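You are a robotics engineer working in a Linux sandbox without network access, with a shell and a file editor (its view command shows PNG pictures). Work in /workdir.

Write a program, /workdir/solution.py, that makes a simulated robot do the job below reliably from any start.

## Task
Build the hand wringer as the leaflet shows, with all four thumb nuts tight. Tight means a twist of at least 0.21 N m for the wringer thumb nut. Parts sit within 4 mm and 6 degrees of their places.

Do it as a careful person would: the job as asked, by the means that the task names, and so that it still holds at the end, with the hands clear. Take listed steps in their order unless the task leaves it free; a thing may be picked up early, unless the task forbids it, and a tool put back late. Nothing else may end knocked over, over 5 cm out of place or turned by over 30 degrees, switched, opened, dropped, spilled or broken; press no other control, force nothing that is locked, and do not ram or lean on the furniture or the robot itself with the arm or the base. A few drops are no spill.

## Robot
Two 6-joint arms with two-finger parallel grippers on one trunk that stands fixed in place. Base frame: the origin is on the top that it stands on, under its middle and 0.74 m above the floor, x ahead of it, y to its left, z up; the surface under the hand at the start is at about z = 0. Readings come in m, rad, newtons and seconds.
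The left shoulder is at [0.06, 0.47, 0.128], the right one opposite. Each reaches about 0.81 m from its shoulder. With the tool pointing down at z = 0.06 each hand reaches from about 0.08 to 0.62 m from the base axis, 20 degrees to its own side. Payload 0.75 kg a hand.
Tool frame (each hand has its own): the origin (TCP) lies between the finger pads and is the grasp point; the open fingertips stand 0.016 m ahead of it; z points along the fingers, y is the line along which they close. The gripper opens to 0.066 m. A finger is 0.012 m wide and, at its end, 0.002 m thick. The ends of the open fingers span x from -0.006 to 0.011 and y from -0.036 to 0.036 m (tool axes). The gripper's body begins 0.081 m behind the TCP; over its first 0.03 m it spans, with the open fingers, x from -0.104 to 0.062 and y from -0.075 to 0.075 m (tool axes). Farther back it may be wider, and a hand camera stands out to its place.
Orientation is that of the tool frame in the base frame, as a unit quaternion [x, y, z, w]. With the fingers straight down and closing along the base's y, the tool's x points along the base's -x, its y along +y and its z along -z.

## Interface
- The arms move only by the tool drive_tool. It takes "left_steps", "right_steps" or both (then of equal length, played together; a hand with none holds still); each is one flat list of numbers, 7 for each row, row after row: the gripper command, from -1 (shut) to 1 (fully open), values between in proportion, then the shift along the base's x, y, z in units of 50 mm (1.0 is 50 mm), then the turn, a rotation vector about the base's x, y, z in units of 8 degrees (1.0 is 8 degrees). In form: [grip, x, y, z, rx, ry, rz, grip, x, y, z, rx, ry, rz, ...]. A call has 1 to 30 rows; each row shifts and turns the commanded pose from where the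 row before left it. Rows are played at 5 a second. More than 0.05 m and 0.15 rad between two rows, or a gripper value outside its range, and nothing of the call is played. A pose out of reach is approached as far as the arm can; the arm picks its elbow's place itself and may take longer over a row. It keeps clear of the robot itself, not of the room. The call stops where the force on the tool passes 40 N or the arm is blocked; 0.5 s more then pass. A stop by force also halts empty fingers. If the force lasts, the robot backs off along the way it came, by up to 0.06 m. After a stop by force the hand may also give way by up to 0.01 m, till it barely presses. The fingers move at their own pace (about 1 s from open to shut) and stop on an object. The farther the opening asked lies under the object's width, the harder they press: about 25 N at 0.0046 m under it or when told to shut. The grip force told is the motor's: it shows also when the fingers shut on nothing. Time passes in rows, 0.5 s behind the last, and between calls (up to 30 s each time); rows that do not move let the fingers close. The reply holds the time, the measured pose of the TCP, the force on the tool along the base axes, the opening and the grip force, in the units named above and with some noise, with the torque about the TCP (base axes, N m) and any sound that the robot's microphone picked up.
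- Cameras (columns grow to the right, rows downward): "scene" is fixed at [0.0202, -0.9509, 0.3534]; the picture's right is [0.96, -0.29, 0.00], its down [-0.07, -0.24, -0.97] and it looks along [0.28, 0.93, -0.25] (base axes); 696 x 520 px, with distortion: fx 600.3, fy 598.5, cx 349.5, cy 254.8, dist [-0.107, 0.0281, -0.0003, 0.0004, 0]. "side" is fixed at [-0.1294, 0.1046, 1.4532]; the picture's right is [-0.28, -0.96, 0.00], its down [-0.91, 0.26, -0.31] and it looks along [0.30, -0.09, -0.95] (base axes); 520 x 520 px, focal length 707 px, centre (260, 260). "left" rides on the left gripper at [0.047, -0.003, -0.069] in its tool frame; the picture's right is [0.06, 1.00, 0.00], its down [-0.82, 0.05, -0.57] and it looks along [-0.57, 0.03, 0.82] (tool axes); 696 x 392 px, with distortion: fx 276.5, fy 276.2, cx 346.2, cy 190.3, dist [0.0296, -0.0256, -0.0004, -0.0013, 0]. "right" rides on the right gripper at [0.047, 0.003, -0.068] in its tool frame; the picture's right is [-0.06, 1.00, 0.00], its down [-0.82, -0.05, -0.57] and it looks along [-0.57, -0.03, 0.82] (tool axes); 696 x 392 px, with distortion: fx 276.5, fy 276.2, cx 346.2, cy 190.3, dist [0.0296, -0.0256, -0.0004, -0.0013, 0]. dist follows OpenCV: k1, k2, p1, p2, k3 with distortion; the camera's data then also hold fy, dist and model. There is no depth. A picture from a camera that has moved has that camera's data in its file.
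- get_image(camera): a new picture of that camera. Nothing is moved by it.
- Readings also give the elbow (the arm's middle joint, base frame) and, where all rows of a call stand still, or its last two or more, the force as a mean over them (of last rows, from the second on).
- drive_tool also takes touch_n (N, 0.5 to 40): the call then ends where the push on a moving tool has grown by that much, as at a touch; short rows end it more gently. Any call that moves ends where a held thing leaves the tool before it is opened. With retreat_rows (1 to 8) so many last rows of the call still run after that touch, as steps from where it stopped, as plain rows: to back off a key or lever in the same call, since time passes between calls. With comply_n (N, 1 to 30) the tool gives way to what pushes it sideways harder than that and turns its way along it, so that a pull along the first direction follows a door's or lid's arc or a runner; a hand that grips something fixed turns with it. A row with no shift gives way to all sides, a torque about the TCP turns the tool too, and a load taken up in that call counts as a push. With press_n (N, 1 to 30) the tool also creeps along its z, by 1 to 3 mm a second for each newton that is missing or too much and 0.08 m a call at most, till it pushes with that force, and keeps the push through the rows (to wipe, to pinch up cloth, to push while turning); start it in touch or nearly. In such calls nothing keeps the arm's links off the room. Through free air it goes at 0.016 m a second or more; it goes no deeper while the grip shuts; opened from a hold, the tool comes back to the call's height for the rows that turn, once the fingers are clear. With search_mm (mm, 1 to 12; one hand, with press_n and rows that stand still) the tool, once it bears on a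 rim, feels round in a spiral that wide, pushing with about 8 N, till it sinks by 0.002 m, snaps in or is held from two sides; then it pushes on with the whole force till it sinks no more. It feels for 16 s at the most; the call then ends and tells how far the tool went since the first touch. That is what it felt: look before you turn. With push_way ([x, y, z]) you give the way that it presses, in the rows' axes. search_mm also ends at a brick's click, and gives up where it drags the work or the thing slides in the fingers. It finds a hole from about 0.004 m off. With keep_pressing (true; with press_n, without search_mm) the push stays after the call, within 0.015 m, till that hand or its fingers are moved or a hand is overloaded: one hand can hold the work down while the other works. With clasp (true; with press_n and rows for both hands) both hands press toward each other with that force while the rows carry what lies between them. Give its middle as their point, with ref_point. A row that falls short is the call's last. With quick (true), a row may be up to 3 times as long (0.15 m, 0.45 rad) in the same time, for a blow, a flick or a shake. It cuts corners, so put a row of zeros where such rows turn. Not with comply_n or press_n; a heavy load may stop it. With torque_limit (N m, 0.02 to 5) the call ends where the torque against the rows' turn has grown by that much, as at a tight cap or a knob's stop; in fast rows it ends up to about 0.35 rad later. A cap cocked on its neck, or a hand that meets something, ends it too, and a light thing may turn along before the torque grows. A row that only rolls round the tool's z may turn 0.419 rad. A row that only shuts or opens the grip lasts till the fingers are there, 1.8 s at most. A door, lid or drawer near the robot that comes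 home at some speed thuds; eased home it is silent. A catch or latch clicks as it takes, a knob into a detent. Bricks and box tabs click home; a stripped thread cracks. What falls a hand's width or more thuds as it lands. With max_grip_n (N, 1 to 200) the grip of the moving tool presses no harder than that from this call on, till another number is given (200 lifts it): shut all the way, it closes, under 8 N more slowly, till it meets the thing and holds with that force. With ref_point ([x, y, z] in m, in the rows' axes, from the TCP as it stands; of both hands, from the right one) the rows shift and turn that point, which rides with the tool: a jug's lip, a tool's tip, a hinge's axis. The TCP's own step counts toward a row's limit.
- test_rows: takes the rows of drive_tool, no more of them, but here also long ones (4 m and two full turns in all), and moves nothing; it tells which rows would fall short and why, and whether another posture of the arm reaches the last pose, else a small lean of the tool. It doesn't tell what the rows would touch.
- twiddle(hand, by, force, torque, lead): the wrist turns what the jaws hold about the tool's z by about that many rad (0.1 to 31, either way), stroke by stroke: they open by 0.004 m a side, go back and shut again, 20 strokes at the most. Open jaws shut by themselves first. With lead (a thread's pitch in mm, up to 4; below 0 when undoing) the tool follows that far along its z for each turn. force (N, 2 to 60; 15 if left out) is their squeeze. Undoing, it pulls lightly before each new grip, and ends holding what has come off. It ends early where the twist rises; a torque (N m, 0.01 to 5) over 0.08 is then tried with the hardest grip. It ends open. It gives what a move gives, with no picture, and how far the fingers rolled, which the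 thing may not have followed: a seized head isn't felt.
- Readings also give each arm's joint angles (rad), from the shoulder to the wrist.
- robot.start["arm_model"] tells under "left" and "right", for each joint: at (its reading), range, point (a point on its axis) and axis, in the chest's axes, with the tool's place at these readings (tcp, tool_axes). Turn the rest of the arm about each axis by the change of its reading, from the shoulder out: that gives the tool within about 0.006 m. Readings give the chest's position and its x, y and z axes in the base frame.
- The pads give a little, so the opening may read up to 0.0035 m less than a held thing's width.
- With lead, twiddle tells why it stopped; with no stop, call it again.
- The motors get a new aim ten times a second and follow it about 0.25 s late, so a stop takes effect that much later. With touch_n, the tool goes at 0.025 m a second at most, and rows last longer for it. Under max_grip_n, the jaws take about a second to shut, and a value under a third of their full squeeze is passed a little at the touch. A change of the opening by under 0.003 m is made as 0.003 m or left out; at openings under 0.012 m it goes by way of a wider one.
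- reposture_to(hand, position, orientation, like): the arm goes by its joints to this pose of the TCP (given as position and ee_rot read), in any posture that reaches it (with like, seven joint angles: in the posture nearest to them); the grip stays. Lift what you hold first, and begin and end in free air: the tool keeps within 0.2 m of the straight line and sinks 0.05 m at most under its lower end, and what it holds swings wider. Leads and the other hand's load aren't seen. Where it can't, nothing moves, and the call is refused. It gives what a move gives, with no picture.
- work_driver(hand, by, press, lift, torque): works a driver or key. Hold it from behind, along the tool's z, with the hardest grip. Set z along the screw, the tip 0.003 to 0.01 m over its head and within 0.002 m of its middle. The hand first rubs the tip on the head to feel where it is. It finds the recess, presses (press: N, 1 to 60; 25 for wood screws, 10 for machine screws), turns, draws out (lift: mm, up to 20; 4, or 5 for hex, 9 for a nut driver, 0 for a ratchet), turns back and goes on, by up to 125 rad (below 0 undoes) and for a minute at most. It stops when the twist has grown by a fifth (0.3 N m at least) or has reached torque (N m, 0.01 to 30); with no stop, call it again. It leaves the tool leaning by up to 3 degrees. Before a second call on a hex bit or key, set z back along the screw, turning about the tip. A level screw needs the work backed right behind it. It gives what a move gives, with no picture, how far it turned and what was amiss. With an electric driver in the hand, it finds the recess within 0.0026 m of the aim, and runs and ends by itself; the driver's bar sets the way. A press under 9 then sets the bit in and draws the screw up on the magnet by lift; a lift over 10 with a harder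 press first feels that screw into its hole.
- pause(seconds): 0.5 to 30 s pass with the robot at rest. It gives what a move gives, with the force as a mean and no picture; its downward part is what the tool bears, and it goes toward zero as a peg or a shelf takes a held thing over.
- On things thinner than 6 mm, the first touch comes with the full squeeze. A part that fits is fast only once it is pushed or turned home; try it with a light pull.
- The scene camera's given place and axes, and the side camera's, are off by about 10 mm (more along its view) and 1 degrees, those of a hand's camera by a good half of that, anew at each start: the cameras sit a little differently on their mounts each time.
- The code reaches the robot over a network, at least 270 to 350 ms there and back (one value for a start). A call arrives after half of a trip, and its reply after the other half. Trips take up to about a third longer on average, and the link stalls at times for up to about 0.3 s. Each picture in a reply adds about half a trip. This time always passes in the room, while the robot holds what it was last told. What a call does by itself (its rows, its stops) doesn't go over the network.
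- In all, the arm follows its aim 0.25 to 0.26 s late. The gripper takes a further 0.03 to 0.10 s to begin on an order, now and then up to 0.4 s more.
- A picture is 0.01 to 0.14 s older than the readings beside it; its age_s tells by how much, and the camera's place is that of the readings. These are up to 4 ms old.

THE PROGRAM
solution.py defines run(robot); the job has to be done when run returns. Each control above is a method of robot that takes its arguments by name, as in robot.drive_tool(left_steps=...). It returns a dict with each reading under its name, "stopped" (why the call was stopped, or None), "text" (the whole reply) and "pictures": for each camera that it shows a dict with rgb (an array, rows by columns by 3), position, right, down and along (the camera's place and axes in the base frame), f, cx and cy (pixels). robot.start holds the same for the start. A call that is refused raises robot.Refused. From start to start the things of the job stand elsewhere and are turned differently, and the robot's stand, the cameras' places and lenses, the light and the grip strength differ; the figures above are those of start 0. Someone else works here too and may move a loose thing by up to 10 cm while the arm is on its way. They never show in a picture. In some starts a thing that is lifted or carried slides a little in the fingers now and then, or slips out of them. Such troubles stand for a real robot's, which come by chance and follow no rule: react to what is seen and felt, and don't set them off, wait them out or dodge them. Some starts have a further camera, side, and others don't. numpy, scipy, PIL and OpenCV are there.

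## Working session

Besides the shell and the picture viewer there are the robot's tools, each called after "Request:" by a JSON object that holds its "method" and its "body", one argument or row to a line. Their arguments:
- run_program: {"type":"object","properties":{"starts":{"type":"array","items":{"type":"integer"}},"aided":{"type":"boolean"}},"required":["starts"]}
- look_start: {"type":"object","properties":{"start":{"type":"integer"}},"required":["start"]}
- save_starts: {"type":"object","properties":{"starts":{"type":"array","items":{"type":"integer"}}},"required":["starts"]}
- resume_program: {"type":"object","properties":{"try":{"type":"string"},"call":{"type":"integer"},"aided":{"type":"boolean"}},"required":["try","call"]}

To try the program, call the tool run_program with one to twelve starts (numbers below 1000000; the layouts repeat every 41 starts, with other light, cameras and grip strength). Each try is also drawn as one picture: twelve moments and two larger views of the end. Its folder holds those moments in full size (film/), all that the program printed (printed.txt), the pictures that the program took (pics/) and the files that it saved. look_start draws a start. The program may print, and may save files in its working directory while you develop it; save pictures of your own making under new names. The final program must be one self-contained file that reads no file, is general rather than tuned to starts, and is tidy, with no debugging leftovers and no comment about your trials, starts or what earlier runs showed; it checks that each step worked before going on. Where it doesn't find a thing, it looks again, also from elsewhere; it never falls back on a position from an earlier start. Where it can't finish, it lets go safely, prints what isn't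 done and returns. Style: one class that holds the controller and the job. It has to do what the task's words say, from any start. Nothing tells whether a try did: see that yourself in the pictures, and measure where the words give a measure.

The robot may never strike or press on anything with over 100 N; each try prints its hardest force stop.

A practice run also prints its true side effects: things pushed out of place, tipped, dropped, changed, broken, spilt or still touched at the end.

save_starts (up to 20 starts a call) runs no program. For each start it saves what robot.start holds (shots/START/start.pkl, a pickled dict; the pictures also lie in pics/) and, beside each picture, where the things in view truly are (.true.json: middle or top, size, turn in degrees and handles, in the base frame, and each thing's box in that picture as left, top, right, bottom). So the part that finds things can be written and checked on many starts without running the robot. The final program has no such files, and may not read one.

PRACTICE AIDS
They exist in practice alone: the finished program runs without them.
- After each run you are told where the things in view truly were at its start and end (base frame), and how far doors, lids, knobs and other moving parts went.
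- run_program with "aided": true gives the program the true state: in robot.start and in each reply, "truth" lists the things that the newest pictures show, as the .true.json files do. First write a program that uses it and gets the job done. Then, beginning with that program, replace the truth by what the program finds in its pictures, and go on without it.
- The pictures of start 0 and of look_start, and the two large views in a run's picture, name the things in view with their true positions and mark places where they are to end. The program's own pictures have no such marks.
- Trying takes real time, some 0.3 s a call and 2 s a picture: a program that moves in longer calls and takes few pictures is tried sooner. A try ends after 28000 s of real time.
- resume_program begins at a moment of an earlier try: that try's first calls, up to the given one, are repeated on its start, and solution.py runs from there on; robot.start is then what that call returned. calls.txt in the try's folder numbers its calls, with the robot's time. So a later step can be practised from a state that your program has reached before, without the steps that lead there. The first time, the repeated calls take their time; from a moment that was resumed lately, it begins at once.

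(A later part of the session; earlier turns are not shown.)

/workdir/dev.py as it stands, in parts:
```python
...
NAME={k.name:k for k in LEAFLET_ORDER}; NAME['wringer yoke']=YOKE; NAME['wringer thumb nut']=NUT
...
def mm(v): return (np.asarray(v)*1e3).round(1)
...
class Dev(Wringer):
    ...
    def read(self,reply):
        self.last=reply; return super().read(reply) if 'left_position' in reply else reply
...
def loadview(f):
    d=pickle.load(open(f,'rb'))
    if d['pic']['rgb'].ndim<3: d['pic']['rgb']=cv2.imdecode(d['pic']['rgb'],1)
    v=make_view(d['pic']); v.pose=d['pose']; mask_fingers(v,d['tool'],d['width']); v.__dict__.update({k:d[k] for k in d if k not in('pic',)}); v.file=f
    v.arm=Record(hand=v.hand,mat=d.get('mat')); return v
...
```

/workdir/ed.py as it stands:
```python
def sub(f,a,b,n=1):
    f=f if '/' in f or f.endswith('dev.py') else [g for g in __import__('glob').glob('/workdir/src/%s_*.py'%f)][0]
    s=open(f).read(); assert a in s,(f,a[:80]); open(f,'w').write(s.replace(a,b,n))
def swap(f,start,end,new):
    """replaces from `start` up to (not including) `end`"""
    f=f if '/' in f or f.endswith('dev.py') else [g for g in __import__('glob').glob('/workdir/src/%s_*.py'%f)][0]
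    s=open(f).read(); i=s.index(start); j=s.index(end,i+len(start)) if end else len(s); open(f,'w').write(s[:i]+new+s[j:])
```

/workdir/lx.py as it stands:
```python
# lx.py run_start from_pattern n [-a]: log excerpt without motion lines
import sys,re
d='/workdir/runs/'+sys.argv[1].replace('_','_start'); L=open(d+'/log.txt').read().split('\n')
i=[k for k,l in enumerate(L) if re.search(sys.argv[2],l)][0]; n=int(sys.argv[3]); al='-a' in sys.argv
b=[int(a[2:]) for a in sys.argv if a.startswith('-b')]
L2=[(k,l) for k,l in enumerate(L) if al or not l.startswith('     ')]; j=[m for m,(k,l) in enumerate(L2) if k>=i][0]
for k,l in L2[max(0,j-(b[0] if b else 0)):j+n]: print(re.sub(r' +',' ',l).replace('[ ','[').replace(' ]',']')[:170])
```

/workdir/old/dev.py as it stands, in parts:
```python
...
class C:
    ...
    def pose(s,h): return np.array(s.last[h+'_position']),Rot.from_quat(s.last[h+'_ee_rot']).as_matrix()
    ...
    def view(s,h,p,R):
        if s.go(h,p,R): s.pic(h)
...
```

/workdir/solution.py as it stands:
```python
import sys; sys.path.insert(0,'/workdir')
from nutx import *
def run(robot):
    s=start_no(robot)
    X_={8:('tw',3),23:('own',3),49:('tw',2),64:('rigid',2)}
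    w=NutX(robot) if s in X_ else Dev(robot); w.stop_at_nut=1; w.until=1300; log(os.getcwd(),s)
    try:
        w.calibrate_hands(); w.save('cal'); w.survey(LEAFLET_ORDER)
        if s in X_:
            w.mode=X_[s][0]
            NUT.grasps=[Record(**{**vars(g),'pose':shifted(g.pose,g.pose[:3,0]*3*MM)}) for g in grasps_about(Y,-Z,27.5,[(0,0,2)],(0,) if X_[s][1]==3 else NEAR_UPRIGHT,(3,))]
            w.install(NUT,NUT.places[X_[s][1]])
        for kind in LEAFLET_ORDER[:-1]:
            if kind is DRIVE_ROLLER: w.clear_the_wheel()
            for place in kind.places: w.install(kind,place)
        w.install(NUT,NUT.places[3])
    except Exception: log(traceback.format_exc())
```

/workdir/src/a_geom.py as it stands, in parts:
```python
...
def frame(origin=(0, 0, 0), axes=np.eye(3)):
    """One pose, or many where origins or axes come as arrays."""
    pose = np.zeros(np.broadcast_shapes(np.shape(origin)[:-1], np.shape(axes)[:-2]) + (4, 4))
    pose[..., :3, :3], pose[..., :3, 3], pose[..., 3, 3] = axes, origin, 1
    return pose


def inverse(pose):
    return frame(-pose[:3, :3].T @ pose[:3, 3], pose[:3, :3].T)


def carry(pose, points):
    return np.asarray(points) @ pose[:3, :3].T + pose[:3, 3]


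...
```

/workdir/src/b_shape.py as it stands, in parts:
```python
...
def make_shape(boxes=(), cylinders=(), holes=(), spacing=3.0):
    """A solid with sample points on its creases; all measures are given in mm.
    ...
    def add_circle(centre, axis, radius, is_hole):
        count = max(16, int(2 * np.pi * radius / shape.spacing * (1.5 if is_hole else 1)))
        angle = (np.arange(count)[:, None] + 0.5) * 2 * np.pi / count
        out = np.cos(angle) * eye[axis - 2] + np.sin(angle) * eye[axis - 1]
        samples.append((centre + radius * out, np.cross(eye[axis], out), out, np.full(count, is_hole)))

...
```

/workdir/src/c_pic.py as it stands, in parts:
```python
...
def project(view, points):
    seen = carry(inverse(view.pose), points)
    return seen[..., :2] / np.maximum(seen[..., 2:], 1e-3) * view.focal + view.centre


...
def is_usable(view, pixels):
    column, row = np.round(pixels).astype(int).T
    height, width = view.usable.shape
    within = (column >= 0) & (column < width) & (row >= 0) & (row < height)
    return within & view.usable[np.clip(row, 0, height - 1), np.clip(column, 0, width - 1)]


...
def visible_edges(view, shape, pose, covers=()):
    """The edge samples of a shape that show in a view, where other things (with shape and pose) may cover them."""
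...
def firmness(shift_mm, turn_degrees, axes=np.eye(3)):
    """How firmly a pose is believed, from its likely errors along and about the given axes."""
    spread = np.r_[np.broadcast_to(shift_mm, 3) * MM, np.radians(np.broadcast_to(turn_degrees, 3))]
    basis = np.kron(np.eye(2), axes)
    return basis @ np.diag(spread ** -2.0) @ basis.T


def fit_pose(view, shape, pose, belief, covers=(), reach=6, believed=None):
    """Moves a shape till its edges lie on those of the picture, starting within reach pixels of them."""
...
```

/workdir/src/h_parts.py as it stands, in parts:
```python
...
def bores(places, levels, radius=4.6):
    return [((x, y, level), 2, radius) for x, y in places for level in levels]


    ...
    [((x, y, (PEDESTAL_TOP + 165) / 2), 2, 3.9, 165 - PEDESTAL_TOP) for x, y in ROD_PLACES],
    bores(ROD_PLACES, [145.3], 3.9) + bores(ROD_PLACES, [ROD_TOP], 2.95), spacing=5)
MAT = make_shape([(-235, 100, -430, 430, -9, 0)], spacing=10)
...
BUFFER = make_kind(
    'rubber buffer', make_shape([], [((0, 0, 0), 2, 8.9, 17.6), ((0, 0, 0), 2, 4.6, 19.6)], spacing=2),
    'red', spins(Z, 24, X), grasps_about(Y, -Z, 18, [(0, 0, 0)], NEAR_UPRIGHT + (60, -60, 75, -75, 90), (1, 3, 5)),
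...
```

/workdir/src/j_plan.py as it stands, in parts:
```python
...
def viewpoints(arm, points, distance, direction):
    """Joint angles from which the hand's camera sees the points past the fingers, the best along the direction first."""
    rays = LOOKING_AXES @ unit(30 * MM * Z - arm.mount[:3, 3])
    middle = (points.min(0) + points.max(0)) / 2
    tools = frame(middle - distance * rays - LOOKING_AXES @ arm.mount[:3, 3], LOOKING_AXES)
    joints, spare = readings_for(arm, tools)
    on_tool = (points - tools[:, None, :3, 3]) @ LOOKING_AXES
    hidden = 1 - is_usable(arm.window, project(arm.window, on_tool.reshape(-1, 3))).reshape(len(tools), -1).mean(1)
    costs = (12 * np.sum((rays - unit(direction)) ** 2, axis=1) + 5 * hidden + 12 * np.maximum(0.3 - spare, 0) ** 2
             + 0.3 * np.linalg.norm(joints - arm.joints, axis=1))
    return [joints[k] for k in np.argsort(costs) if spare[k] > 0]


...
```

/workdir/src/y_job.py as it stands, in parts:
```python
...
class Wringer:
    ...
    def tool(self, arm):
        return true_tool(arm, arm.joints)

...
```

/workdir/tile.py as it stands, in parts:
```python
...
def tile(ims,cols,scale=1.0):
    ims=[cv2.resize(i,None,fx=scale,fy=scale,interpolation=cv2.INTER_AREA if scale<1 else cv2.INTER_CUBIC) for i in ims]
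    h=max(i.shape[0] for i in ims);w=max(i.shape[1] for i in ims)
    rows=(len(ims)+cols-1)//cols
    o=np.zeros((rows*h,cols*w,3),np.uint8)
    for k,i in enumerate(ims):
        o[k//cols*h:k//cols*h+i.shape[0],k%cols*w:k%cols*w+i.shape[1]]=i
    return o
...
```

```bash
cd /workdir; cat > st1.py <<'EOF'
import re,glob,sys,numpy as np
for d in sorted(glob.glob('runs/015_*')):
    txt=open(d+'/log.txt').read()
    for seg in txt.split('STATE ')[1:]:
        tag=seg.split()[0]
        if not re.match('drip|drive|pressure|yoke',tag): continue
        seg=seg.split(' plan ')[-1]
        m=re.search(r'inplace .*T\[(.*?)\]',seg)
        if not m: continue
        off=np.array(m.group(1).split(),float)
        out=[]
        for l in seg.split('\n'):
            g=re.match(r'  grip v\d+(\w) ([\d.]+).*T\[(.*?)\]',l)
            if g: out.append(g.group(1)+'%.0f,%.0f,%.0f'%tuple(np.array(g.group(3).split(),float)-off))
            elif 'lowered' in l: out.append(l.split()[1][0]+'|')
        print(d[-7:],tag[:4],off,' '.join(out[:12]).replace('-0','0'))
EOF
python st1.py; python lx.py 015_20 'STATE rubber1' 30 | cut -c1-130
```

```text
_start0 driv [ 2.4 -3.  -0.2] l-1,1,1 l-1,1,0 r-1,1,0 r0,1,1 r0,0,0 T|
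_start0 pres [ 1.4 -2.  -0.3] l0,-2,0 l2,3,-6 r-1,2,0 r0,2,0 r0,2,0 T|
_start1 drip [-3.8 -0.3 -0.1] r0,3,1 r0,3,1 l1,3,0 l1,-3,-3 l2,-2,-3 l1,-3,-2 T|
_start2 driv [-8.3 -0.4 -0.2] l1,1,0 l-3,2,1 r-2,0,0 r-1,1,-2 r0,1,-3 T|
start20 drip [-1.  -1.9 -0.1] l1,0,-3 l0,-1,-2 r0,-1,1 r-1,0,0 r-1,0,0 r-1,1,0 T|
start20 driv [ 0.  -1.9 -0.2] l-1,-1,1 l-1,-1,0 r0,0,-1 r1,1,-2 r2,2,-2 T|
start20 pres [-0.1 -0.9 -0.3] l-1,-1,-4 l0,0,-3 r0,-1,0 r0,-1,1 r0,-1,0 T|
_start3 drip [ 5.7 -1.5 -0.1] r-1,0,0 r0,0,0 l0,3,-2 l0,4,-2 l-1,-1,-2 l-1,-2,0 T|
_start3 driv [ 6.7 -0.5 -0.2] l0,2,2 l-2,2,0 r-2,0,-1 r0,0,-4 r-1,0,-2 F| l-1,0,-2 r0,0,-1 r-1,1,-3 r-1,0,-1 T|
_start5 drip [-2.1  1.  -0.1] r1,0,-1 r0,0,0 l1,0,0 l0,0,-2 l-1,2,0 l0,1,0 T|
_start6 drip [-4.1  1.2 -0.1] l-1,-1,0 l0,0,-1 r-1,-2,-2 r-2,-1,-1 r-3,-1,-1 r-3,-2,-1 T|
_start6 driv [-3.  -0.8 -0.2] l0,2,1 l-2,2,1 r-2,-1,-1 r-1,0,1 r-2,-1,1 F| l-2,1,0 r-2,-1,-1 r-2,-1,0 r-1,0,-2 T|
_start6 pres [-3.1  0.2 -0.3] l1,0,2 l-1,-1,3 r0,-1,0 r0,0,1 r0,0,0 T|
_start9 drip [ 2.4 -0.8 -0.1] l0,0,2 l0,2,1 r-1,0,0 r-1,0,0 r-1,0,0 r0,-1,0 T|
_start9 driv [ 0.4  0.2 -0.2] l1,0,2 l2,2,2 r3,0,1 r2,0,1 r2,0,2 T|
_start9 pres [ 1.4  0.2 -0.2] l0,0,0 l2,3,2 r2,1,-2 r2,1,-2 r1,1,-1 F| l1,1,-1 r1,2,0 r0,1,1 r1,0,3 F| l1,1,3
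STATE rubber1 call 443 t 1036 cpu 158
 plan rubber buffer left cost 0.89 [204.2 -141.8 18.5] up [-0. -0. 1.] lean 15 w18 cpu 3.5
 examine v124 rubber buffer True 0.99 [2. 1.5 0.6] [0. 0. -0.]
 grip v125l 0.47 share 0.63 [-5.6 0.1 5.9] [-0.4 -26.1 -0.1] T[0.2 -5.5 9.1] t1
 grip v126l 0.57 share 0.63 [1. 0.4 -5.6] [0. 5.2 -0.] T[0.7 -0.5 3.2] t26
 aim v126 [-0.1 0.1 0.4] [-0.1 0.1 -0.1] lean 36 off [10. 5.5 1.8]
 entry [-0.2 -0.3 0.3] [0.2 0.1 -0.5]
 FEEL [-0.2 -0.6 3.3] [-0.6 -0.5 0.1] -> [-0.8 -1.4 3.1] [-0.9 -0.4 0.1]
 grip v127l 0.65 share 0.83 [-4.2 -0.3 4.7] [-0.4 2.2 -0.3] T[1.3 0.2 9.3] t20
 lowered False [0.8 0.7 35.4] [-0.4 -1. 0.2]
 grip v128l 0.68 share 0.65 [9.4 0. -4.8] [-0.8 2.1 -0.5] T[-2.4 -1.5 3.9] t5
 aim v128 [-0.1 0.1 0.7] [0.1 0.3 -0.1] lean 32 off [18.6 9.1 8.3]
 entry [-0.5 0. 0.5] [-0.1 0.3 0.]
 grip v129l 0.58 share 0.64 same T[-1.9 -2.2 4.2] t7
 lowered False [0.1 0. 44.4] [-0.8 -1.7 -0.]
 grip v130l 0.60 share 0.73 [-0.8 -0. -0.1] [0.2 3. -0.] T[-1.8 -2.3 5.7] t3
 aim v130 [-0.5 0. 0.4] [0. -0.2 -0.] lean 29 off [12. 6.6 -1.5]
 entry [0.1 0. 0.2] [-0.2 -0.1 -0.]
 grip v131l 0.54 share 0.73 same T[-1.6 -1.5 5.7] t6
 lowered False [0.8 -0.6 44.] [-0.7 -1.5 -0.1]
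 grip v132l 0.63 share 0.67 [0.8 -0.1 -0.6] [-0. 2. -0.1] T[-1.7 -2. 4.5] t6
 aim v132 [-0.4 0.1 0.6] [-0. -0.2 -0.] lean 27 off [13. 6.4 -0.2]
 entry [-0.8 -0.6 0.6] [0.1 -0.2 -0.1]
 grip v133l 0.55 share 0.67 same T[-1.8 -1.6 4.1] t8
 lowered False [0.8 -0.2 44.6] [-1. -1.4 0.]
 SETBACK the rubber buffer does not go into its place
 found rubber buffer [207.4 -140.9 18.7] up [-0. 0. 1.]
 plan rubber buffer left cost 0.88 [207.4 -140.9 18.7] up [-0. 0. 1.] lean 15 w18 cpu 3.7
 examine v138 rubber buffer True 0.98 [-1.1 1.1 0.5] [-0. -0. 0.]
 grip v139l 0.48 share 0.76 [1.4 0.3 -3.5] [0.1 -6. 0.] T[2.1 -4.2 -0.1] t0
```

```bash
cd /workdir; cat sheet.py | head -40; python sheet.py x1.0 015_20:125,126,130,139 015_9:100,101 2>&1 | tail -2
```

```text
# sheet.py run first last [cols] [scale]: views with fits drawn
from dev import *
import sys
def sheet(run,ns,scale=1.0):
    F=loadall(f'runs/{run}/fits.pkl'); ims=[]
    for n in ns:
        v=loadview(f'runs/{run}/view{n:03d}.pkl'); it=[]; txt=f'{run[4:]} v{n} {v.hand[0]}'
        for m,l,name,P in F:
            if m==n:
                S=STATION if name=='station' else NAME[name].shape
                it.append((visible_edges(v,S,P).pixels,(255,0,255) if name=='station' else (0,255,0))); txt+=' '+l
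        im=draw(v,it,1.5)[:,150:-150]; im=cv2.resize(im,None,fx=scale/1.5,fy=scale/1.5,interpolation=cv2.INTER_AREA); cv2.putText(im,txt,(3,14),0,.45,(0,255,255),1); ims.append(im)
    return ims
if __name__=='__main__':
    ims=[]; scale=1.0
    for a in sys.argv[1:]:
        if a.startswith('x'): scale=float(a[1:]); continue
        run,l=a.split(':'); ns=[]
        for p in l.split(','): ns+=list(range(int(p.split('-')[0]),int(p.split('-')[-1])+1))
        ims+=sheet(run if 'start' in run else run.replace('_','_start'),ns,scale)
    cv2.imwrite('/tmp/o.png',tile(ims,min(len(ims),int(2000//ims[0].shape[1]))))
```

```bash
cd /workdir; cat src/c_pic.py | sed -n 1,161p | grep -v '^$'
```

```text
# ---------------------------------------------------------------- pictures
def make_view(picture):
    """A picture without lens distortion, with the camera's stated pose (x right, y down, z ahead)."""
    focal = np.array([picture['f'], picture.get('fy', picture['f'])])
    centre = np.array([picture['cx'], picture['cy']], float)
    matrix = np.array([[focal[0], 0, centre[0]], [0, focal[1], centre[1]], [0, 0, 1]])
    rgb = np.asarray(picture['rgb'], np.float32)
    size = rgb.shape[1::-1]
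    maps = cv2.initUndistortRectifyMap(matrix, np.array(picture.get('dist', [0.0] * 5), float), None, matrix, size,
                                       cv2.CV_32FC1)
    rgb = np.clip(cv2.remap(rgb, *maps, cv2.INTER_CUBIC, borderMode=cv2.BORDER_REPLICATE), 0, 255)
    framed = (maps[0] > 1) & (maps[0] < size[0] - 2) & (maps[1] > 1) & (maps[1] < size[1] - 2)
    u, _, v = np.linalg.svd(np.c_[picture['right'], picture['down'], picture['along']])
    return Record(rgb=cv2.GaussianBlur(rgb, (0, 0), 0.6), focal=focal, centre=centre, framed=framed, usable=framed,
                  pose=frame(picture['position'], u @ v))
def halved(view):
    if not hasattr(view, 'half'):
        view.half = Record(rgb=cv2.pyrDown(view.rgb), focal=view.focal / 2, centre=view.centre / 2, pose=view.pose,
                           usable=view.usable[::2, ::2], arm=view.arm)
    return view.half
def project(view, points):
    seen = carry(inverse(view.pose), points)
    return seen[..., :2] / np.maximum(seen[..., 2:], 1e-3) * view.focal + view.centre
def sight(view, pixels):
    """The directions that the pixels look along."""
    flat = (np.asarray(pixels, float) - view.centre) / view.focal
    return np.concatenate([flat, np.ones(flat.shape[:-1] + (1,))], -1) @ view.pose[:3, :3].T
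def point_at_height(view, pixels, height):
    ray = sight(view, pixels)
    return view.pose[:3, 3] + ray * (height - view.pose[2, 3]) / np.minimum(ray[..., 2:], -1e-3)
def sample(image, pixels):
    flat = np.asarray(pixels, np.float32).reshape(-1, 2)
    padded = np.zeros((-(-len(flat) // 256) * 256 or 256, 2), np.float32)
    padded[:len(flat)] = flat
    values = cv2.remap(image, padded.reshape(-1, 256, 2), None, cv2.INTER_LINEAR, borderMode=cv2.BORDER_REPLICATE)
    return values.reshape(len(padded), -1)[:len(flat)].reshape(np.shape(pixels)[:-1] + image.shape[2:])
def is_usable(view, pixels):
    column, row = np.round(pixels).astype(int).T
    height, width = view.usable.shape
    within = (column >= 0) & (column < width) & (row >= 0) & (row < height)
    return within & view.usable[np.clip(row, 0, height - 1), np.clip(column, 0, width - 1)]
def silhouette(view, shape, pose, corner=(0, 0), size=None):
    """Which pixels the shape covers, in a window of the picture."""
    mask = np.zeros(view.usable.shape if size is None else size[::-1], np.uint8)
    for hull in shape.hulls:
        pixels = np.clip(project(view, carry(pose, hull)) - corner, -4000, 4000)
        cv2.fillConvexPoly(mask, cv2.convexHull(np.round(pixels * 8).astype(np.int32)), 1, cv2.LINE_8, 3)
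    return mask
def visible_edges(view, shape, pose, covers=()):
    """The edge samples of a shape that show in a view, where other things (with shape and pose) may cover them."""
    eye = carry(inverse(pose), view.pose[:3, 3])
    points, along = edge_samples(shape, eye)
    facing = ~blocked(shape, points, eye)
    placed = carry(pose, points)
    ahead = (placed - view.pose[:3, 3]) @ view.pose[:3, 2] > 0.02
    index = np.flatnonzero(facing & ahead & is_usable(view, project(view, placed)))
    for cover in covers:
        back = inverse(cover.pose)
        index = index[~blocked(cover.shape, carry(back, placed[index]), carry(back, view.pose[:3, 3]), 0.7 * MM)]
    pixels = project(view, placed[index])
    run = project(view, carry(pose, points[index] + along[index] * 0.1 * MM)) - pixels
    extent = np.linalg.norm(run, axis=1) * shape.spacing / (0.1 * MM)
    return Record(index=index, points=points[index], pixels=pixels, normals=unit(run)[:, ::-1] * (1, -1),
                  weights=np.clip(extent / 4, 0.05, 1), extent=extent, share=len(index) / max(1, facing.sum()))
def crowds(edges):
    """How many edges of a shape run together at each sample, so that they count as one in the picture."""
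    gaps = edges.pixels[:, None].astype(np.float32) - edges.pixels.astype(np.float32)
    across = (gaps * edges.normals[:, None]).sum(-1)
    near = (abs(across) < 1.5) * np.maximum(1 - np.sqrt((gaps ** 2).sum(-1)) / 8, 0) * (edges.normals @ edges.normals.T) ** 2
    return np.maximum(near @ np.minimum(edges.extent, 8) / 8, 1)
def contrast(change, level):
    """How marked a change of colour is at a given colour; a change of tint counts more than one of shade."""
    level = level + 12
    power = (level ** 2).sum(-1)
    shade = (change * level).sum(-1) / power
    return np.sqrt(shade ** 2 + 2.5 ** 2 * ((change - shade[..., None] * level) ** 2).sum(-1) / power), np.sqrt(power)
def find_edges(view, edges, reach):
    """For each edge sample the three likeliest edges in the picture: their offsets along the normal and strengths."""
    offsets = np.arange(-reach - 1, reach + 1.01, 0.5)
    line = edges.pixels[:, None] + offsets[None, :, None] * edges.normals[:, None]
    aside = edges.normals[:, None, ::-1] * (1.2, -1.2)
    colours = sum(sample(view.rgb, line + k * aside) for k in (-1, 0, 1)) / 3
    strength, level = contrast(colours[:, 2:] - colours[:, :-2], colours[:, 1:-1])
    sharpness = strength * level
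    before, here, after, offsets = sharpness[:, :-2], sharpness[:, 1:-1], sharpness[:, 2:], offsets[2:-2]
    peaks = np.where((here > before) & (here >= after), strength[:, 1:-1], 0)
    exact = offsets + 0.25 * (before - after) / np.minimum(before - 2 * here + after, -1e-9)
    best = np.argsort(-peaks * np.exp(-0.5 * (offsets / reach) ** 2), axis=1)[:, :3]
    strength = np.take_along_axis(peaks, best, 1)
    edges.offsets = np.where(strength > 0, np.take_along_axis(exact, best, 1), 99)
    edges.strengths = strength ** 2 / (strength ** 2 + 0.05 ** 2)
    return edges
def edge_slopes(view, edges, pose, pivot):
    """How each edge sample moves across its edge in the picture as the shape shifts, or turns about a pivot."""
    placed = carry(pose, edges.points)
    seen = carry(inverse(view.pose), placed)
    scaled = edges.normals * view.focal / seen[:, 2:]
    slope = np.c_[scaled, -(scaled * seen[:, :2]).sum(1) / seen[:, 2]] @ view.pose[:3, :3].T
    return np.c_[slope, np.cross(placed - pivot, slope)]
def edge_misfit(view, edges, pose, spread):
    """How far each sample at this pose lies from its likeliest edge, and how much that counts."""
    moved = ((project(view, carry(pose, edges.points)) - edges.pixels) * edges.normals).sum(1)
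    gaps = edges.offsets - moved[:, None]
    likely = edges.strengths / (1 + (gaps / spread) ** 2) ** 2
    pick = np.arange(len(gaps)), likely.argmax(1)
    return gaps[pick], likely[pick] * edges.weights
def firmness(shift_mm, turn_degrees, axes=np.eye(3)):
    """How firmly a pose is believed, from its likely errors along and about the given axes."""
    spread = np.r_[np.broadcast_to(shift_mm, 3) * MM, np.radians(np.broadcast_to(turn_degrees, 3))]
    basis = np.kron(np.eye(2), axes)
    return basis @ np.diag(spread ** -2.0) @ basis.T
def fit_pose(view, shape, pose, belief, covers=(), reach=6, believed=None):
    """Moves a shape till its edges lie on those of the picture, starting within reach pixels of them."""
    believed = pose if believed is None else believed
    stages = [(r, max(0.7, r / 2.5 - 0.2)) for r in (16, 11, 8, 5, 3.5, 2.5, 2) if r <= max(reach, 2.5)]
    for width, spread in stages:
        edges = visible_edges(view, shape, pose, covers)
        if len(edges.index) < 8:
            return Record(pose=pose, firmness=np.zeros((6, 6)), support=0.0, share=0.0)
        find_edges(view, edges, width)
        for _ in range(3):
            (gaps, weights), slopes = edge_misfit(view, edges, pose, spread), edge_slopes(view, edges, pose, pose[:3, 3])
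            weighted = slopes.T * weights * 0.5 / spread ** 2
            pose = nudged(pose, np.linalg.solve(weighted @ slopes + belief,
                                                weighted @ gaps + belief @ step_between(pose, believed)))
    edges.weights = edges.weights / crowds(edges)
    return Record(pose=pose, firmness=weighted @ slopes, share=edges.share,
                  support=edge_misfit(view, edges, pose, 1.5)[1].sum() / edges.weights.sum())
```

View /tmp/o.png

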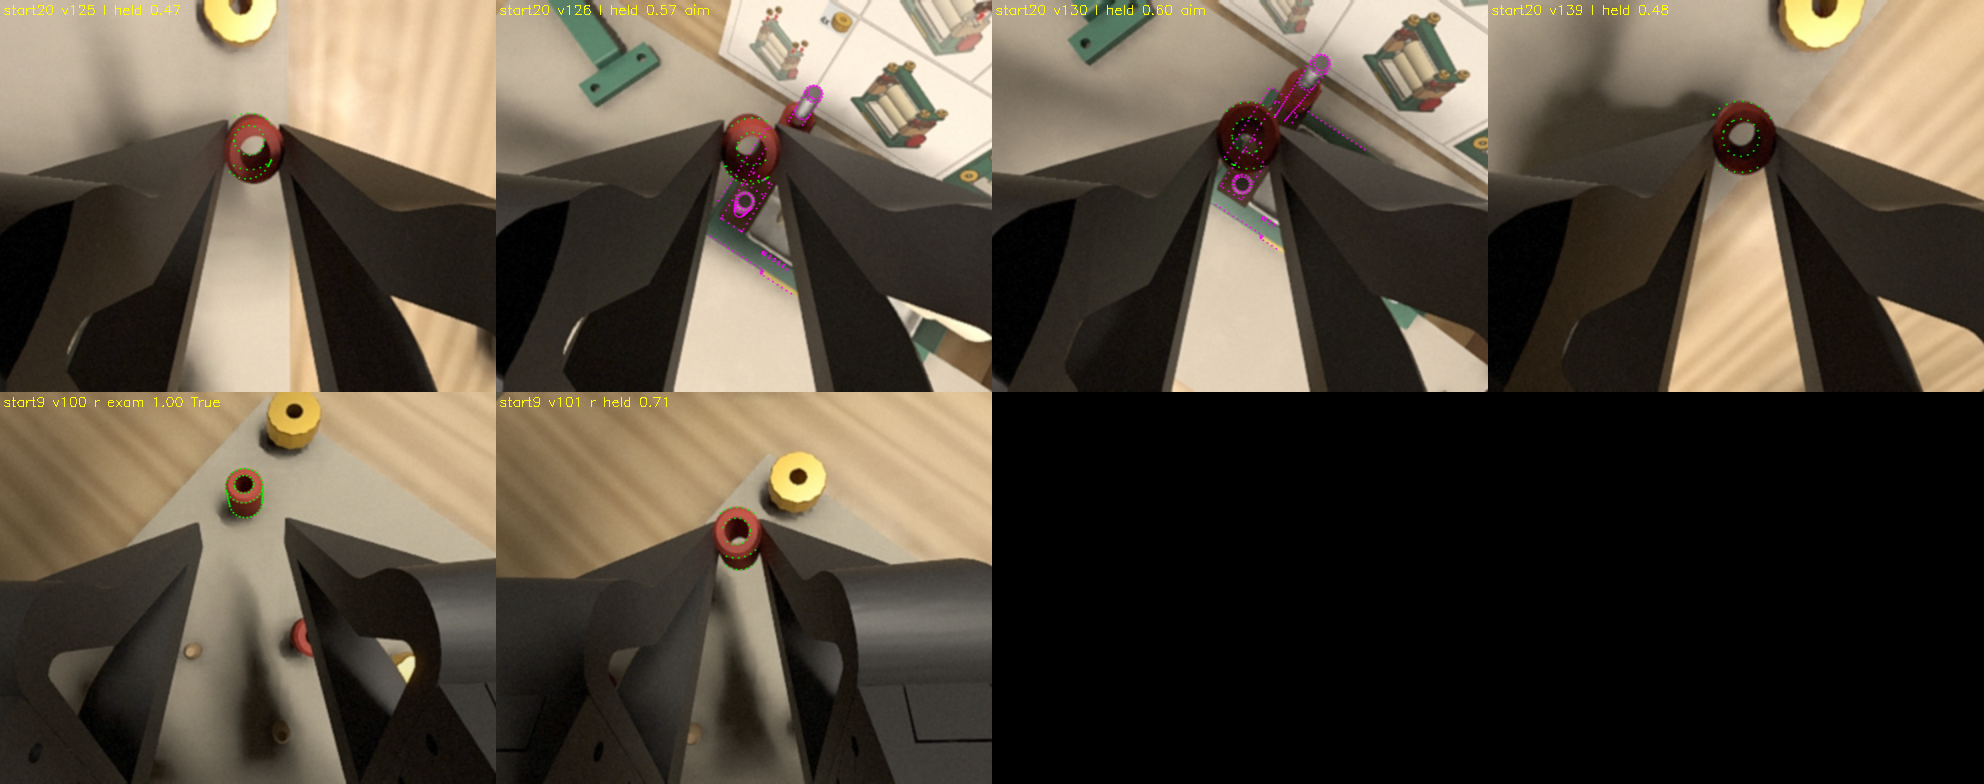

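```bash
cd /workdir; cat src/b_shape.py | grep -v '^$' | sed -n 1,100p; cat src/e_fingers.py | grep -v '^$' | head -30
```

```text
# ---------------------------------------------------------------- shapes made of boxes and cylinders
def inside(shape, points):
    hit = np.zeros(len(points), bool)
    for low, high in shape.boxes:
        hit |= np.all((points > low) & (points < high), axis=1)
    for centre, axis, radius, half in shape.cylinders:
        offset = points - centre
        hit |= (abs(offset[:, axis]) < half) & ((offset ** 2).sum(1) - offset[:, axis] ** 2 < radius ** 2)
    return hit
def make_shape(boxes=(), cylinders=(), holes=(), spacing=3.0):
    """A solid with sample points on its creases; all measures are given in mm.
    A box is (x0, x1, y0, y1, z0, z1), a cylinder (centre, axis, radius, length), a hole's mouth (centre, axis, radius).
    """
    shape = Record(boxes=[np.array(b, float).reshape(3, 2).T * MM for b in boxes],
                   cylinders=[(np.array(c) * MM, a, r * MM, n * MM / 2) for c, a, r, n in cylinders],
                   spacing=spacing * MM)
    eye, samples = np.eye(3), []
    def add_circle(centre, axis, radius, is_hole):
        count = max(16, int(2 * np.pi * radius / shape.spacing * (1.5 if is_hole else 1)))
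        angle = (np.arange(count)[:, None] + 0.5) * 2 * np.pi / count
        out = np.cos(angle) * eye[axis - 2] + np.sin(angle) * eye[axis - 1]
        samples.append((centre + radius * out, np.cross(eye[axis], out), out, np.full(count, is_hole)))
    for corners in shape.boxes:
        for axis in range(3):
            length = corners[1, axis] - corners[0, axis]
            count = max(2, int(round(length / shape.spacing)))
            for i, j in np.ndindex(2, 2):
                points = np.empty((count, 3))
                points[:, axis] = corners[0, axis] + length * (np.arange(count) + 0.5) / count
                points[:, axis - 2], points[:, axis - 1] = corners[i, axis - 2], corners[j, axis - 1]
                samples.append((points, np.tile(eye[axis], (count, 1)), np.tile(eye[axis - 1], (count, 1)),
                                np.zeros(count, bool)))
    for centre, axis, radius, half in shape.cylinders:
        for side in (-1, 1):
            add_circle(centre + side * half * eye[axis], axis, radius, False)
    for centre, axis, radius in holes:
        add_circle(np.array(centre) * MM, axis, radius * MM, True)
    points, along, across, is_hole = (np.concatenate(part) for part in zip(*samples))
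    solid = sum(inside(shape, points + 0.1 * MM * (i * across + j * np.cross(along, across))).astype(int)
                for i in (-1, 1) for j in (-1, 1))
    keep = is_hole | (solid % 2 == 1)
    shape.points, shape.along = points[keep], along[keep]
    shape.low, shape.high, shape.hulls = points.min(0), points.max(0), hull_points(shape)
    shape.corners = np.concatenate(shape.hulls)
    return shape
def radius_of(shape):
    return np.linalg.norm(shape.high - shape.low) / 2
def blocked(shape, points, eye, grow=-0.15 * MM):
    """Which sight lines from the points to the eye pass through the shape (all in the shape's frame)."""
    ray = eye - points
    ray = np.where(abs(ray) < 1e-9, 1e-9, ray)
    hit = np.zeros(len(points), bool)
    for low, high in shape.boxes:
        a, b = (low - grow - points) / ray, (high + grow - points) / ray
        hit |= np.maximum(np.minimum(a, b).max(1), 0) < np.minimum(np.maximum(a, b).min(1), 1)
    for centre, axis, radius, half in shape.cylinders:
        offset, flat = points - centre, [axis - 2, axis - 1]
        a, b = (-half - grow - offset[:, axis]) / ray[:, axis], (half + grow - offset[:, axis]) / ray[:, axis]
        square = (ray[:, flat] ** 2).sum(1)
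        middle = -(ray[:, flat] * offset[:, flat]).sum(1) / square
        spread = middle ** 2 - ((offset[:, flat] ** 2).sum(1) - (radius + grow) ** 2) / square
        root = np.sqrt(np.maximum(spread, 0))
        enter = np.maximum(np.maximum(np.minimum(a, b), middle - root), 0)
        hit |= (spread > 0) & (enter < np.minimum(np.minimum(np.maximum(a, b), middle + root), 1))
    return hit
def edge_samples(shape, eye):
    """Creases and cylinder outlines as seen from the eye: points and directions."""
    points, along = [shape.points], [shape.along]
    for centre, axis, radius, half in shape.cylinders:
        direction = np.eye(3)[axis]
        toward = (eye - centre) * (1 - direction)
        cosine = min(1.0, radius / max(np.linalg.norm(toward), 1e-9))
        count = max(2, int(round(2 * half / shape.spacing)))
        line = centre + direction * half * (2 * (np.arange(count)[:, None] + 0.5) / count - 1)
        for side in (-1, 1):
            out = cosine * unit(toward) + side * np.sqrt(1 - cosine ** 2) * np.cross(direction, unit(toward))
            points.append(line + radius * out)
            along.append(np.tile(direction, (count, 1)))
    return np.concatenate(points), np.concatenate(along)
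def distance_to(shape, points):
    """The distance of points from the shape's surface; negative inside."""
    def combined(gaps):
        return np.linalg.norm(np.maximum(gaps, 0), axis=-1) + np.minimum(gaps.max(-1), 0)
    found = [combined(np.maximum(low - points, points - high)) for low, high in shape.boxes]
    for centre, axis, radius, half in shape.cylinders:
        offset = points - centre
        found.append(combined(np.stack([np.hypot(offset[..., axis - 2], offset[..., axis - 1]) - radius,
                                        abs(offset[..., axis]) - half], -1)))
    return np.min(found, axis=0)
def hull_points(shape):
    """For each box and cylinder of a shape, points that span it."""
    angle = np.arange(16)[:, None] * np.pi / 8
    hulls = [np.array([corners[pick, range(3)] for pick in np.ndindex(2, 2, 2)]) for corners in shape.boxes]
    for centre, axis, radius, half in shape.cylinders:
        ring = centre + radius * (np.cos(angle) * np.eye(3)[axis - 2] + np.sin(angle) * np.eye(3)[axis - 1])
        hulls.append(np.r_[ring - half * np.eye(3)[axis], ring + half * np.eye(3)[axis]])
    return hulls
def surface_points(shape, spacing):
    """Points spread over the whole surface of a shape."""
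    def spread(low, high):
# ---------------------------------------------------------------- the fingers in the hand's own camera
FINGER_OUTLINE = np.array([(16.2, 18.0, -20), (9.7, 0, 16), (-0.7, 0, 16), (-13.6, 3.5, -20)]) * MM
def finger_outlines(width):
    return [(FINGER_OUTLINE + Y * width / 2) * (1, side, 1) for side in (-1, 1)]
def mask_fingers(view, tool, width):
    mask = np.zeros(view.framed.shape, np.uint8)
    for outline in finger_outlines(width):
        outer, near, far, inner = project(view, carry(tool, outline))
        outer, inner = near + 900 * unit(outer - near), far + 900 * unit(inner - far)
        cv2.fillPoly(mask, [np.round([outer, near, far, inner, outer + inner - far]).astype(np.int32)], 1)
    view.usable = view.framed & (cv2.dilate(mask, np.ones((7, 7))) == 0)
def find_camera_mount(views, stated, width):
    """Where the camera truly sits on the tool, from the fingers' outline in the mean of several pictures."""
    view = Record(**{**vars(views[0]), 'pose': stated, 'usable': views[0].framed,
                     'rgb': sum(each.rgb for each in views) / len(views)})
    points, along = [], []
    for side, outline in zip((-1, 1), finger_outlines(width)):
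        for start, end, count in zip(outline, outline[1:], (16, 8, 16)):
            points.append(start + (end - start) * np.linspace(0.1, 0.9, count)[:, None])
            along.append(np.tile(unit(end - start) * side, (count, 1)))
    fingers = Record(points=np.concatenate(points), along=np.concatenate(along), boxes=[], cylinders=[], spacing=2 * MM)
    edges = visible_edges(view, fingers, frame())
    shade = np.log(cv2.GaussianBlur(view.rgb.sum(2), (0, 0), 1.5) + 20)
    best = (-1, None)
    for depth in range(-30, 31, 2):
        shifts = np.array([(a, b, depth) for a in range(-16, 17) for b in range(-18, 19)]) * MM @ stated[:3, :3].T
        pixels = project(view, edges.points + shifts[:, None])
        steps = sample(shade, pixels + 3 * edges.normals) - sample(shade, pixels - 3 * edges.normals)
        scores = abs(np.clip(steps, -1, 1).mean(1))
        best = max(best, (scores.max(), tuple(shifts[scores.argmax()])))
```

```bash
cd /workdir; cat > t20.py <<'EOF'
from dev import *
import sys
ims=[]
for a in sys.argv[1:]:
    run,l=a.split(':')
    for n in l.split(','):
        v=loadview('runs/%s/view%03d.pkl'%(run.replace('_','_start'),int(n))); k=NAME[v.held[0]]; P=v.tool@v.held[1]
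        e=visible_edges(v,k.shape,P); c=project(v,P[None,:3,3])[0].astype(int); S=4; R=55
        im=(v.rgb/255)**.6*255; im[~v.usable]=im[~v.usable]*.7+np.array([0,0,70]); im=cv2.resize(im[c[1]-R:c[1]+R,c[0]-R:c[0]+R],None,fx=S,fy=S,interpolation=cv2.INTER_CUBIC)[...,::-1].clip(0,255).astype(np.uint8).copy()
        for p in e.pixels: cv2.circle(im,tuple(((p-c+R+.5)*S).astype(int)),1,(0,255,0),-1)
        f=fit_pose(v,k.shape,P,1e4*firmness(1,1),[],2); cv2.putText(im,'%s %s %.2f'%(run,n,f.support),(3,14),0,.45,(0,255,255),1); ims.append(im)
cv2.imwrite('/tmp/o.png',tile(ims,min(4,len(ims))))
EOF
python t20.py 015_20:125,139 015_9:101 015_8:22
```

```text
(no output)
```

View /tmp/o.png

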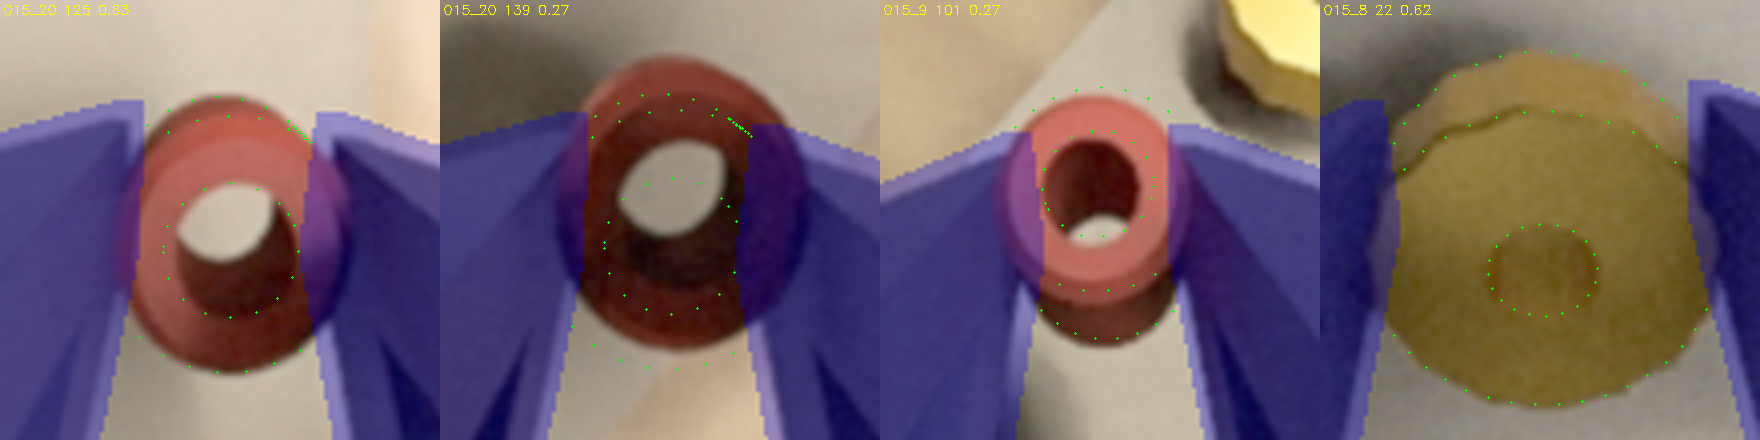

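```bash
cd /workdir; grep -n "def likeliest" -A22 src/*.py | cut -d- -f3- | cut -c1-150; grep -n "visible_edges\|\.usable =" src/g_*.py src/e_*.py | cut -c1-160
python - <<'EOF'
from ed import *
swap('b','def make_shape(','    shape = Record(','''def make_shape(boxes=(), cylinders=(), mouths=(), rings=(), spacing=3.0):
    """A solid with sample points on its creases; all measures are given in mm.

    A box is (x0, x1, y0, y1, z0, z1) and a cylinder (centre, axis, radius, length). The mouth of a bore along z, and a
    ring that shows on the surface, are (centre, radius).
    """
''')
sub('b',"                   spacing=spacing * MM)","                   mouths=[(np.array(c) * MM, r * MM) for c, r in mouths], spacing=spacing * MM)")
sub('b',"""    for centre, axis, radius in holes:
        add_circle(np.array(centre) * MM, axis, radius * MM, True)""","""    for centre, radius in (*mouths, *rings):
        add_circle(np.array(centre) * MM, 2, radius * MM, True)""")
sub('b',"""        hit |= (spread > 0) & (enter < np.minimum(np.minimum(np.maximum(a, b), middle + root), 1))
""","""        hit |= (spread > 0) & (enter < np.minimum(np.minimum(np.maximum(a, b), middle + root), 1))
    for centre, radius in shape.mouths:
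        offset, share = (points - centre)[:, :2], (centre[2] - points[:, 2:]) / ray[:, 2:]
        hit &= ~((share[:, 0] > 0.01) & ((offset ** 2).sum(1) < 1.01 * radius ** 2)
                 & (((offset + share * ray[:, :2]) ** 2).sum(1) < 0.9 * radius ** 2))
""")
sub('h',"return [((x, y, level), 2, radius) for","return [((x, y, level), radius) for")
sub('h',"    bores(ROD_PLACES, [145.3], 3.9) +","    rings=bores(ROD_PLACES, [145.3], 3.9) +")
sub('h',"((0, 0, 0), 2, 4.6, 19.6)], spacing=2)","((0, 0, 0), 2, 4, 19.6)], spacing=2)")
sub('h',"make_shape([], [((0, 0, 0), 2, 8.9, 17.6), ((0, 0, 0), 2, 4, 19.6)], spacing=2)","make_shape([], [((0, 0, 0), 2, 8.9, 17.6)], bores([(0, 0)], (-9.8, 9.8)), spacing=2)")
sub('b',"    shape.low, shape.high, shape.hulls = points.min(0)","    shape.low, shape.high, shape.hulls = points.min(0)")
sub('e',"    view.usable = view.framed & (cv2.dilate(mask, np.ones((7, 7))) == 0)","    view.usable = view.framed & (cv2.dilate(mask, np.ones((7, 7))) == 0)\n    view.mount, view.width = inverse(tool) @ view.pose, width")
swap('c','def is_usable(','def silhouette','''def falls_on(mask, pixels):
    column, row = np.round(pixels).astype(int).T
    height, width = mask.shape
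    within = (column >= 0) & (column < width) & (row >= 0) & (row < height)
    return within & mask[np.clip(row, 0, height - 1), np.clip(column, 0, width - 1)]


def is_in_sight(view, points):
    """Which points show in the picture: beside the fingers, or between them."""
    seen, pixels = carry(inverse(view.pose), points), project(view, points)
    between = abs(carry(view.mount, seen)[:, 1]) < view.width / 2 + 1 * MM
    return (seen[:, 2] > 0.02) & (falls_on(view.usable, pixels) | between & falls_on(view.framed, pixels))


''')
sub('c',"""    ahead = (placed - view.pose[:3, 3]) @ view.pose[:3, 2] > 0.02
    index = np.flatnonzero(facing & ahead & is_usable(view, project(view, placed)))""","""    index = np.flatnonzero(facing & is_in_sight(view, placed))""")
sub('c',"                  pose=frame(picture['position'], u @ v))","                  pose=frame(picture['position'], u @ v), mount=frame(), width=0)")
sub('j',"is_usable(arm.window, ","falls_on(arm.window.usable, ")
sub('k',"is_usable(view, pixels)","falls_on(view.usable, pixels)")
EOF
grep -n "is_usable\|make_shape(" src/*.py | cut -c1-170; grep -n "def surface_points" -A22 src/b_shape.py | tail -20
```

```text
src/g_search.py:49:def likeliest(view, shape, poses, nominal, covers, count):
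    """Those of many poses near a nominal one whose edges agree best with the picture, no two of them alike."""
    edges, small = visible_edges(view, shape, nominal, covers), halved(view)
    placed = np.einsum('mij,nj->mni', poses[:, :3, :3], edges.points) + poses[:, None, :3, 3]
    pixels = project(small, placed)
    doubled = (edges.normals @ (1, 1j)) ** 2 * edges.weights
    scores = (sample(edge_field(small), pixels) * np.c_[doubled.real, doubled.imag]).sum((1, 2))
    found = []
    for _ in range(count if len(edges.points) else 0):
        found.append(scores.argmax())
        scores[np.linalg.norm(pixels - pixels[found[-1]], axis=2).mean(1) < 4] = -np.inf
    return poses[found]


src/g_search.py:51:    edges, small = visible_edges(view, shape, nominal, covers), halved(view)
src/e_fingers.py:16:    view.usable = view.framed & (cv2.dilate(mask, np.ones((7, 7))) == 0)
src/e_fingers.py:29:    edges = visible_edges(view, fingers, frame())
src/b_shape.py:13:def make_shape(boxes=(), cylinders=(), mouths=(), rings=(), spacing=3.0):
src/h_parts.py:21:STATION = make_shape(
src/h_parts.py:27:MAT = make_shape([(-235, 100, -430, 430, -9, 0)], spacing=10)
src/h_parts.py:28:FIXTURES = make_shape([(x - 17, x + 17, y - 7, y + 7, 0, 44) for x in (-180, -100) for y in (194, 386)],
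src/h_parts.py:30:LEAFLET = make_shape([(0, 5, -215, 215, 0, 310)], spacing=30)
src/h_parts.py:32:ROBOT_FEET = make_shape([], [((0, 0, 250), 2, 60, 500), ((60, 470, 70), 2, 90, 140), ((60, -470, 70), 2, 90, 140)], spacing=30)
src/h_parts.py:33:WALLS = make_shape([(0, 700, 660, 665, 0, 500), (0, 700, -665, -660, 0, 500), (700, 705, -660, 660, 0, 500)], spacing=50)
src/h_parts.py:34:UNSEEN_CLUTTER = make_shape([(150, 700, -600, 600, 185, 195), (580, 590, -600, 600, 195, 330)], spacing=50)
src/h_parts.py:38:PALM = make_shape([(-23, 23, -76, 76, -102, -79), (23, 64, -14, 14, -102, -80), (40, 64, -14, 14, -80, -66),
src/h_parts.py:40:FOREARM = make_shape([], [((0, 0, -140), 2, 40, 340)], spacing=50)
src/h_parts.py:45:    return make_shape([(x0, x1, *sorted((side * (y0 + width_mm / 2), side * (y1 + width_mm / 2))), z0, z1)
src/h_parts.py:102:    make_shape([(-41.6, 41.6, -85.1, 85.1, -8.5, -7), (-41.6, -40.2, -85.1, 85.1, -7, 6.9), (40.2, 41.6, -85.1, 85.1, -7, 6.9),
src/h_parts.py:108:    'drive roller', make_shape([], ROLLER + [((0, -10, 0), 1, 5, 244), WHEEL], spacing=4),
src/h_parts.py:110:    [(0, 0, 55.2)], [(0, 0, 132), (0, 0, 17)], ledge=7.5, mark=(make_shape([], [WHEEL]), 'red'), usual=(-0.1, 0.29, 0.04))
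src/h_parts.py:112:    'tall bearing block', make_shape(bearing_block(0, -20.3, 20.3, 5.5, 5.5), [], bores(BLOCK_BORES, (-20.3, 20.3))),
src/h_parts.py:118:    'pressure roller', make_shape([], ROLLER + [((0, 0, 0), 1, 5, 224)], spacing=4),
src/h_parts.py:122:    'short bearing block', make_shape(bearing_block(0, -9.8, 9.8, 5.4, 0), [], bores(BLOCK_BORES, (-9.8, 9.8))),
src/h_parts.py:128:    'rubber buffer', make_shape([], [((0, 0, 0), 2, 8.9, 17.6)], bores([(0, 0)], (-9.8, 9.8)), spacing=2),
src/h_parts.py:132:    'yoke', make_shape([(-40, 40, 85.6, 111, -9.7, -0.3), (-40, 40, -111, -85.6, -9.7, -0.3), (-14.8, 14.8, -85.6, 85.6, -9.2, 9.2)], [],
src/h_parts.py:137:    'thumb nut', make_shape([], [((0, 0, 2), 2, 13.5, 11), ((0, 0, -5.5), 2, 8, 4)],
122:def surface_points(shape, spacing):
123-    """Points spread over the whole surface of a shape."""
124-    def spread(low, high):
125-        return np.linspace(low, high, int(np.ceil((high - low) / spacing)) + 1)
126-
127-    found = []
128-    for low, high in shape.boxes:
129-        grid = np.stack(np.meshgrid(*map(spread, low, high)), -1).reshape(-1, 3)
130-        found.append(grid[np.any((grid == low) | (grid == high), axis=1)])
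131-    for centre, axis, radius, half in shape.cylinders:
132-        rings = [(radius, level) for level in spread(-half, half)]
133-        for size, level in rings + [(size, end) for size in spread(0, radius)[:-1] for end in (-half, half)]:
134-            angle = np.linspace(0, 2 * np.pi, int(7 * size / spacing) + 4, endpoint=False)[:, None]
135-            found.append(centre + np.roll(np.c_[0 * angle + level, size * np.cos(angle), size * np.sin(angle)], axis, 1))
136-    points = np.concatenate(found)
137-    return points[distance_to(shape, points) > -0.1 * MM]
138-
139-
```

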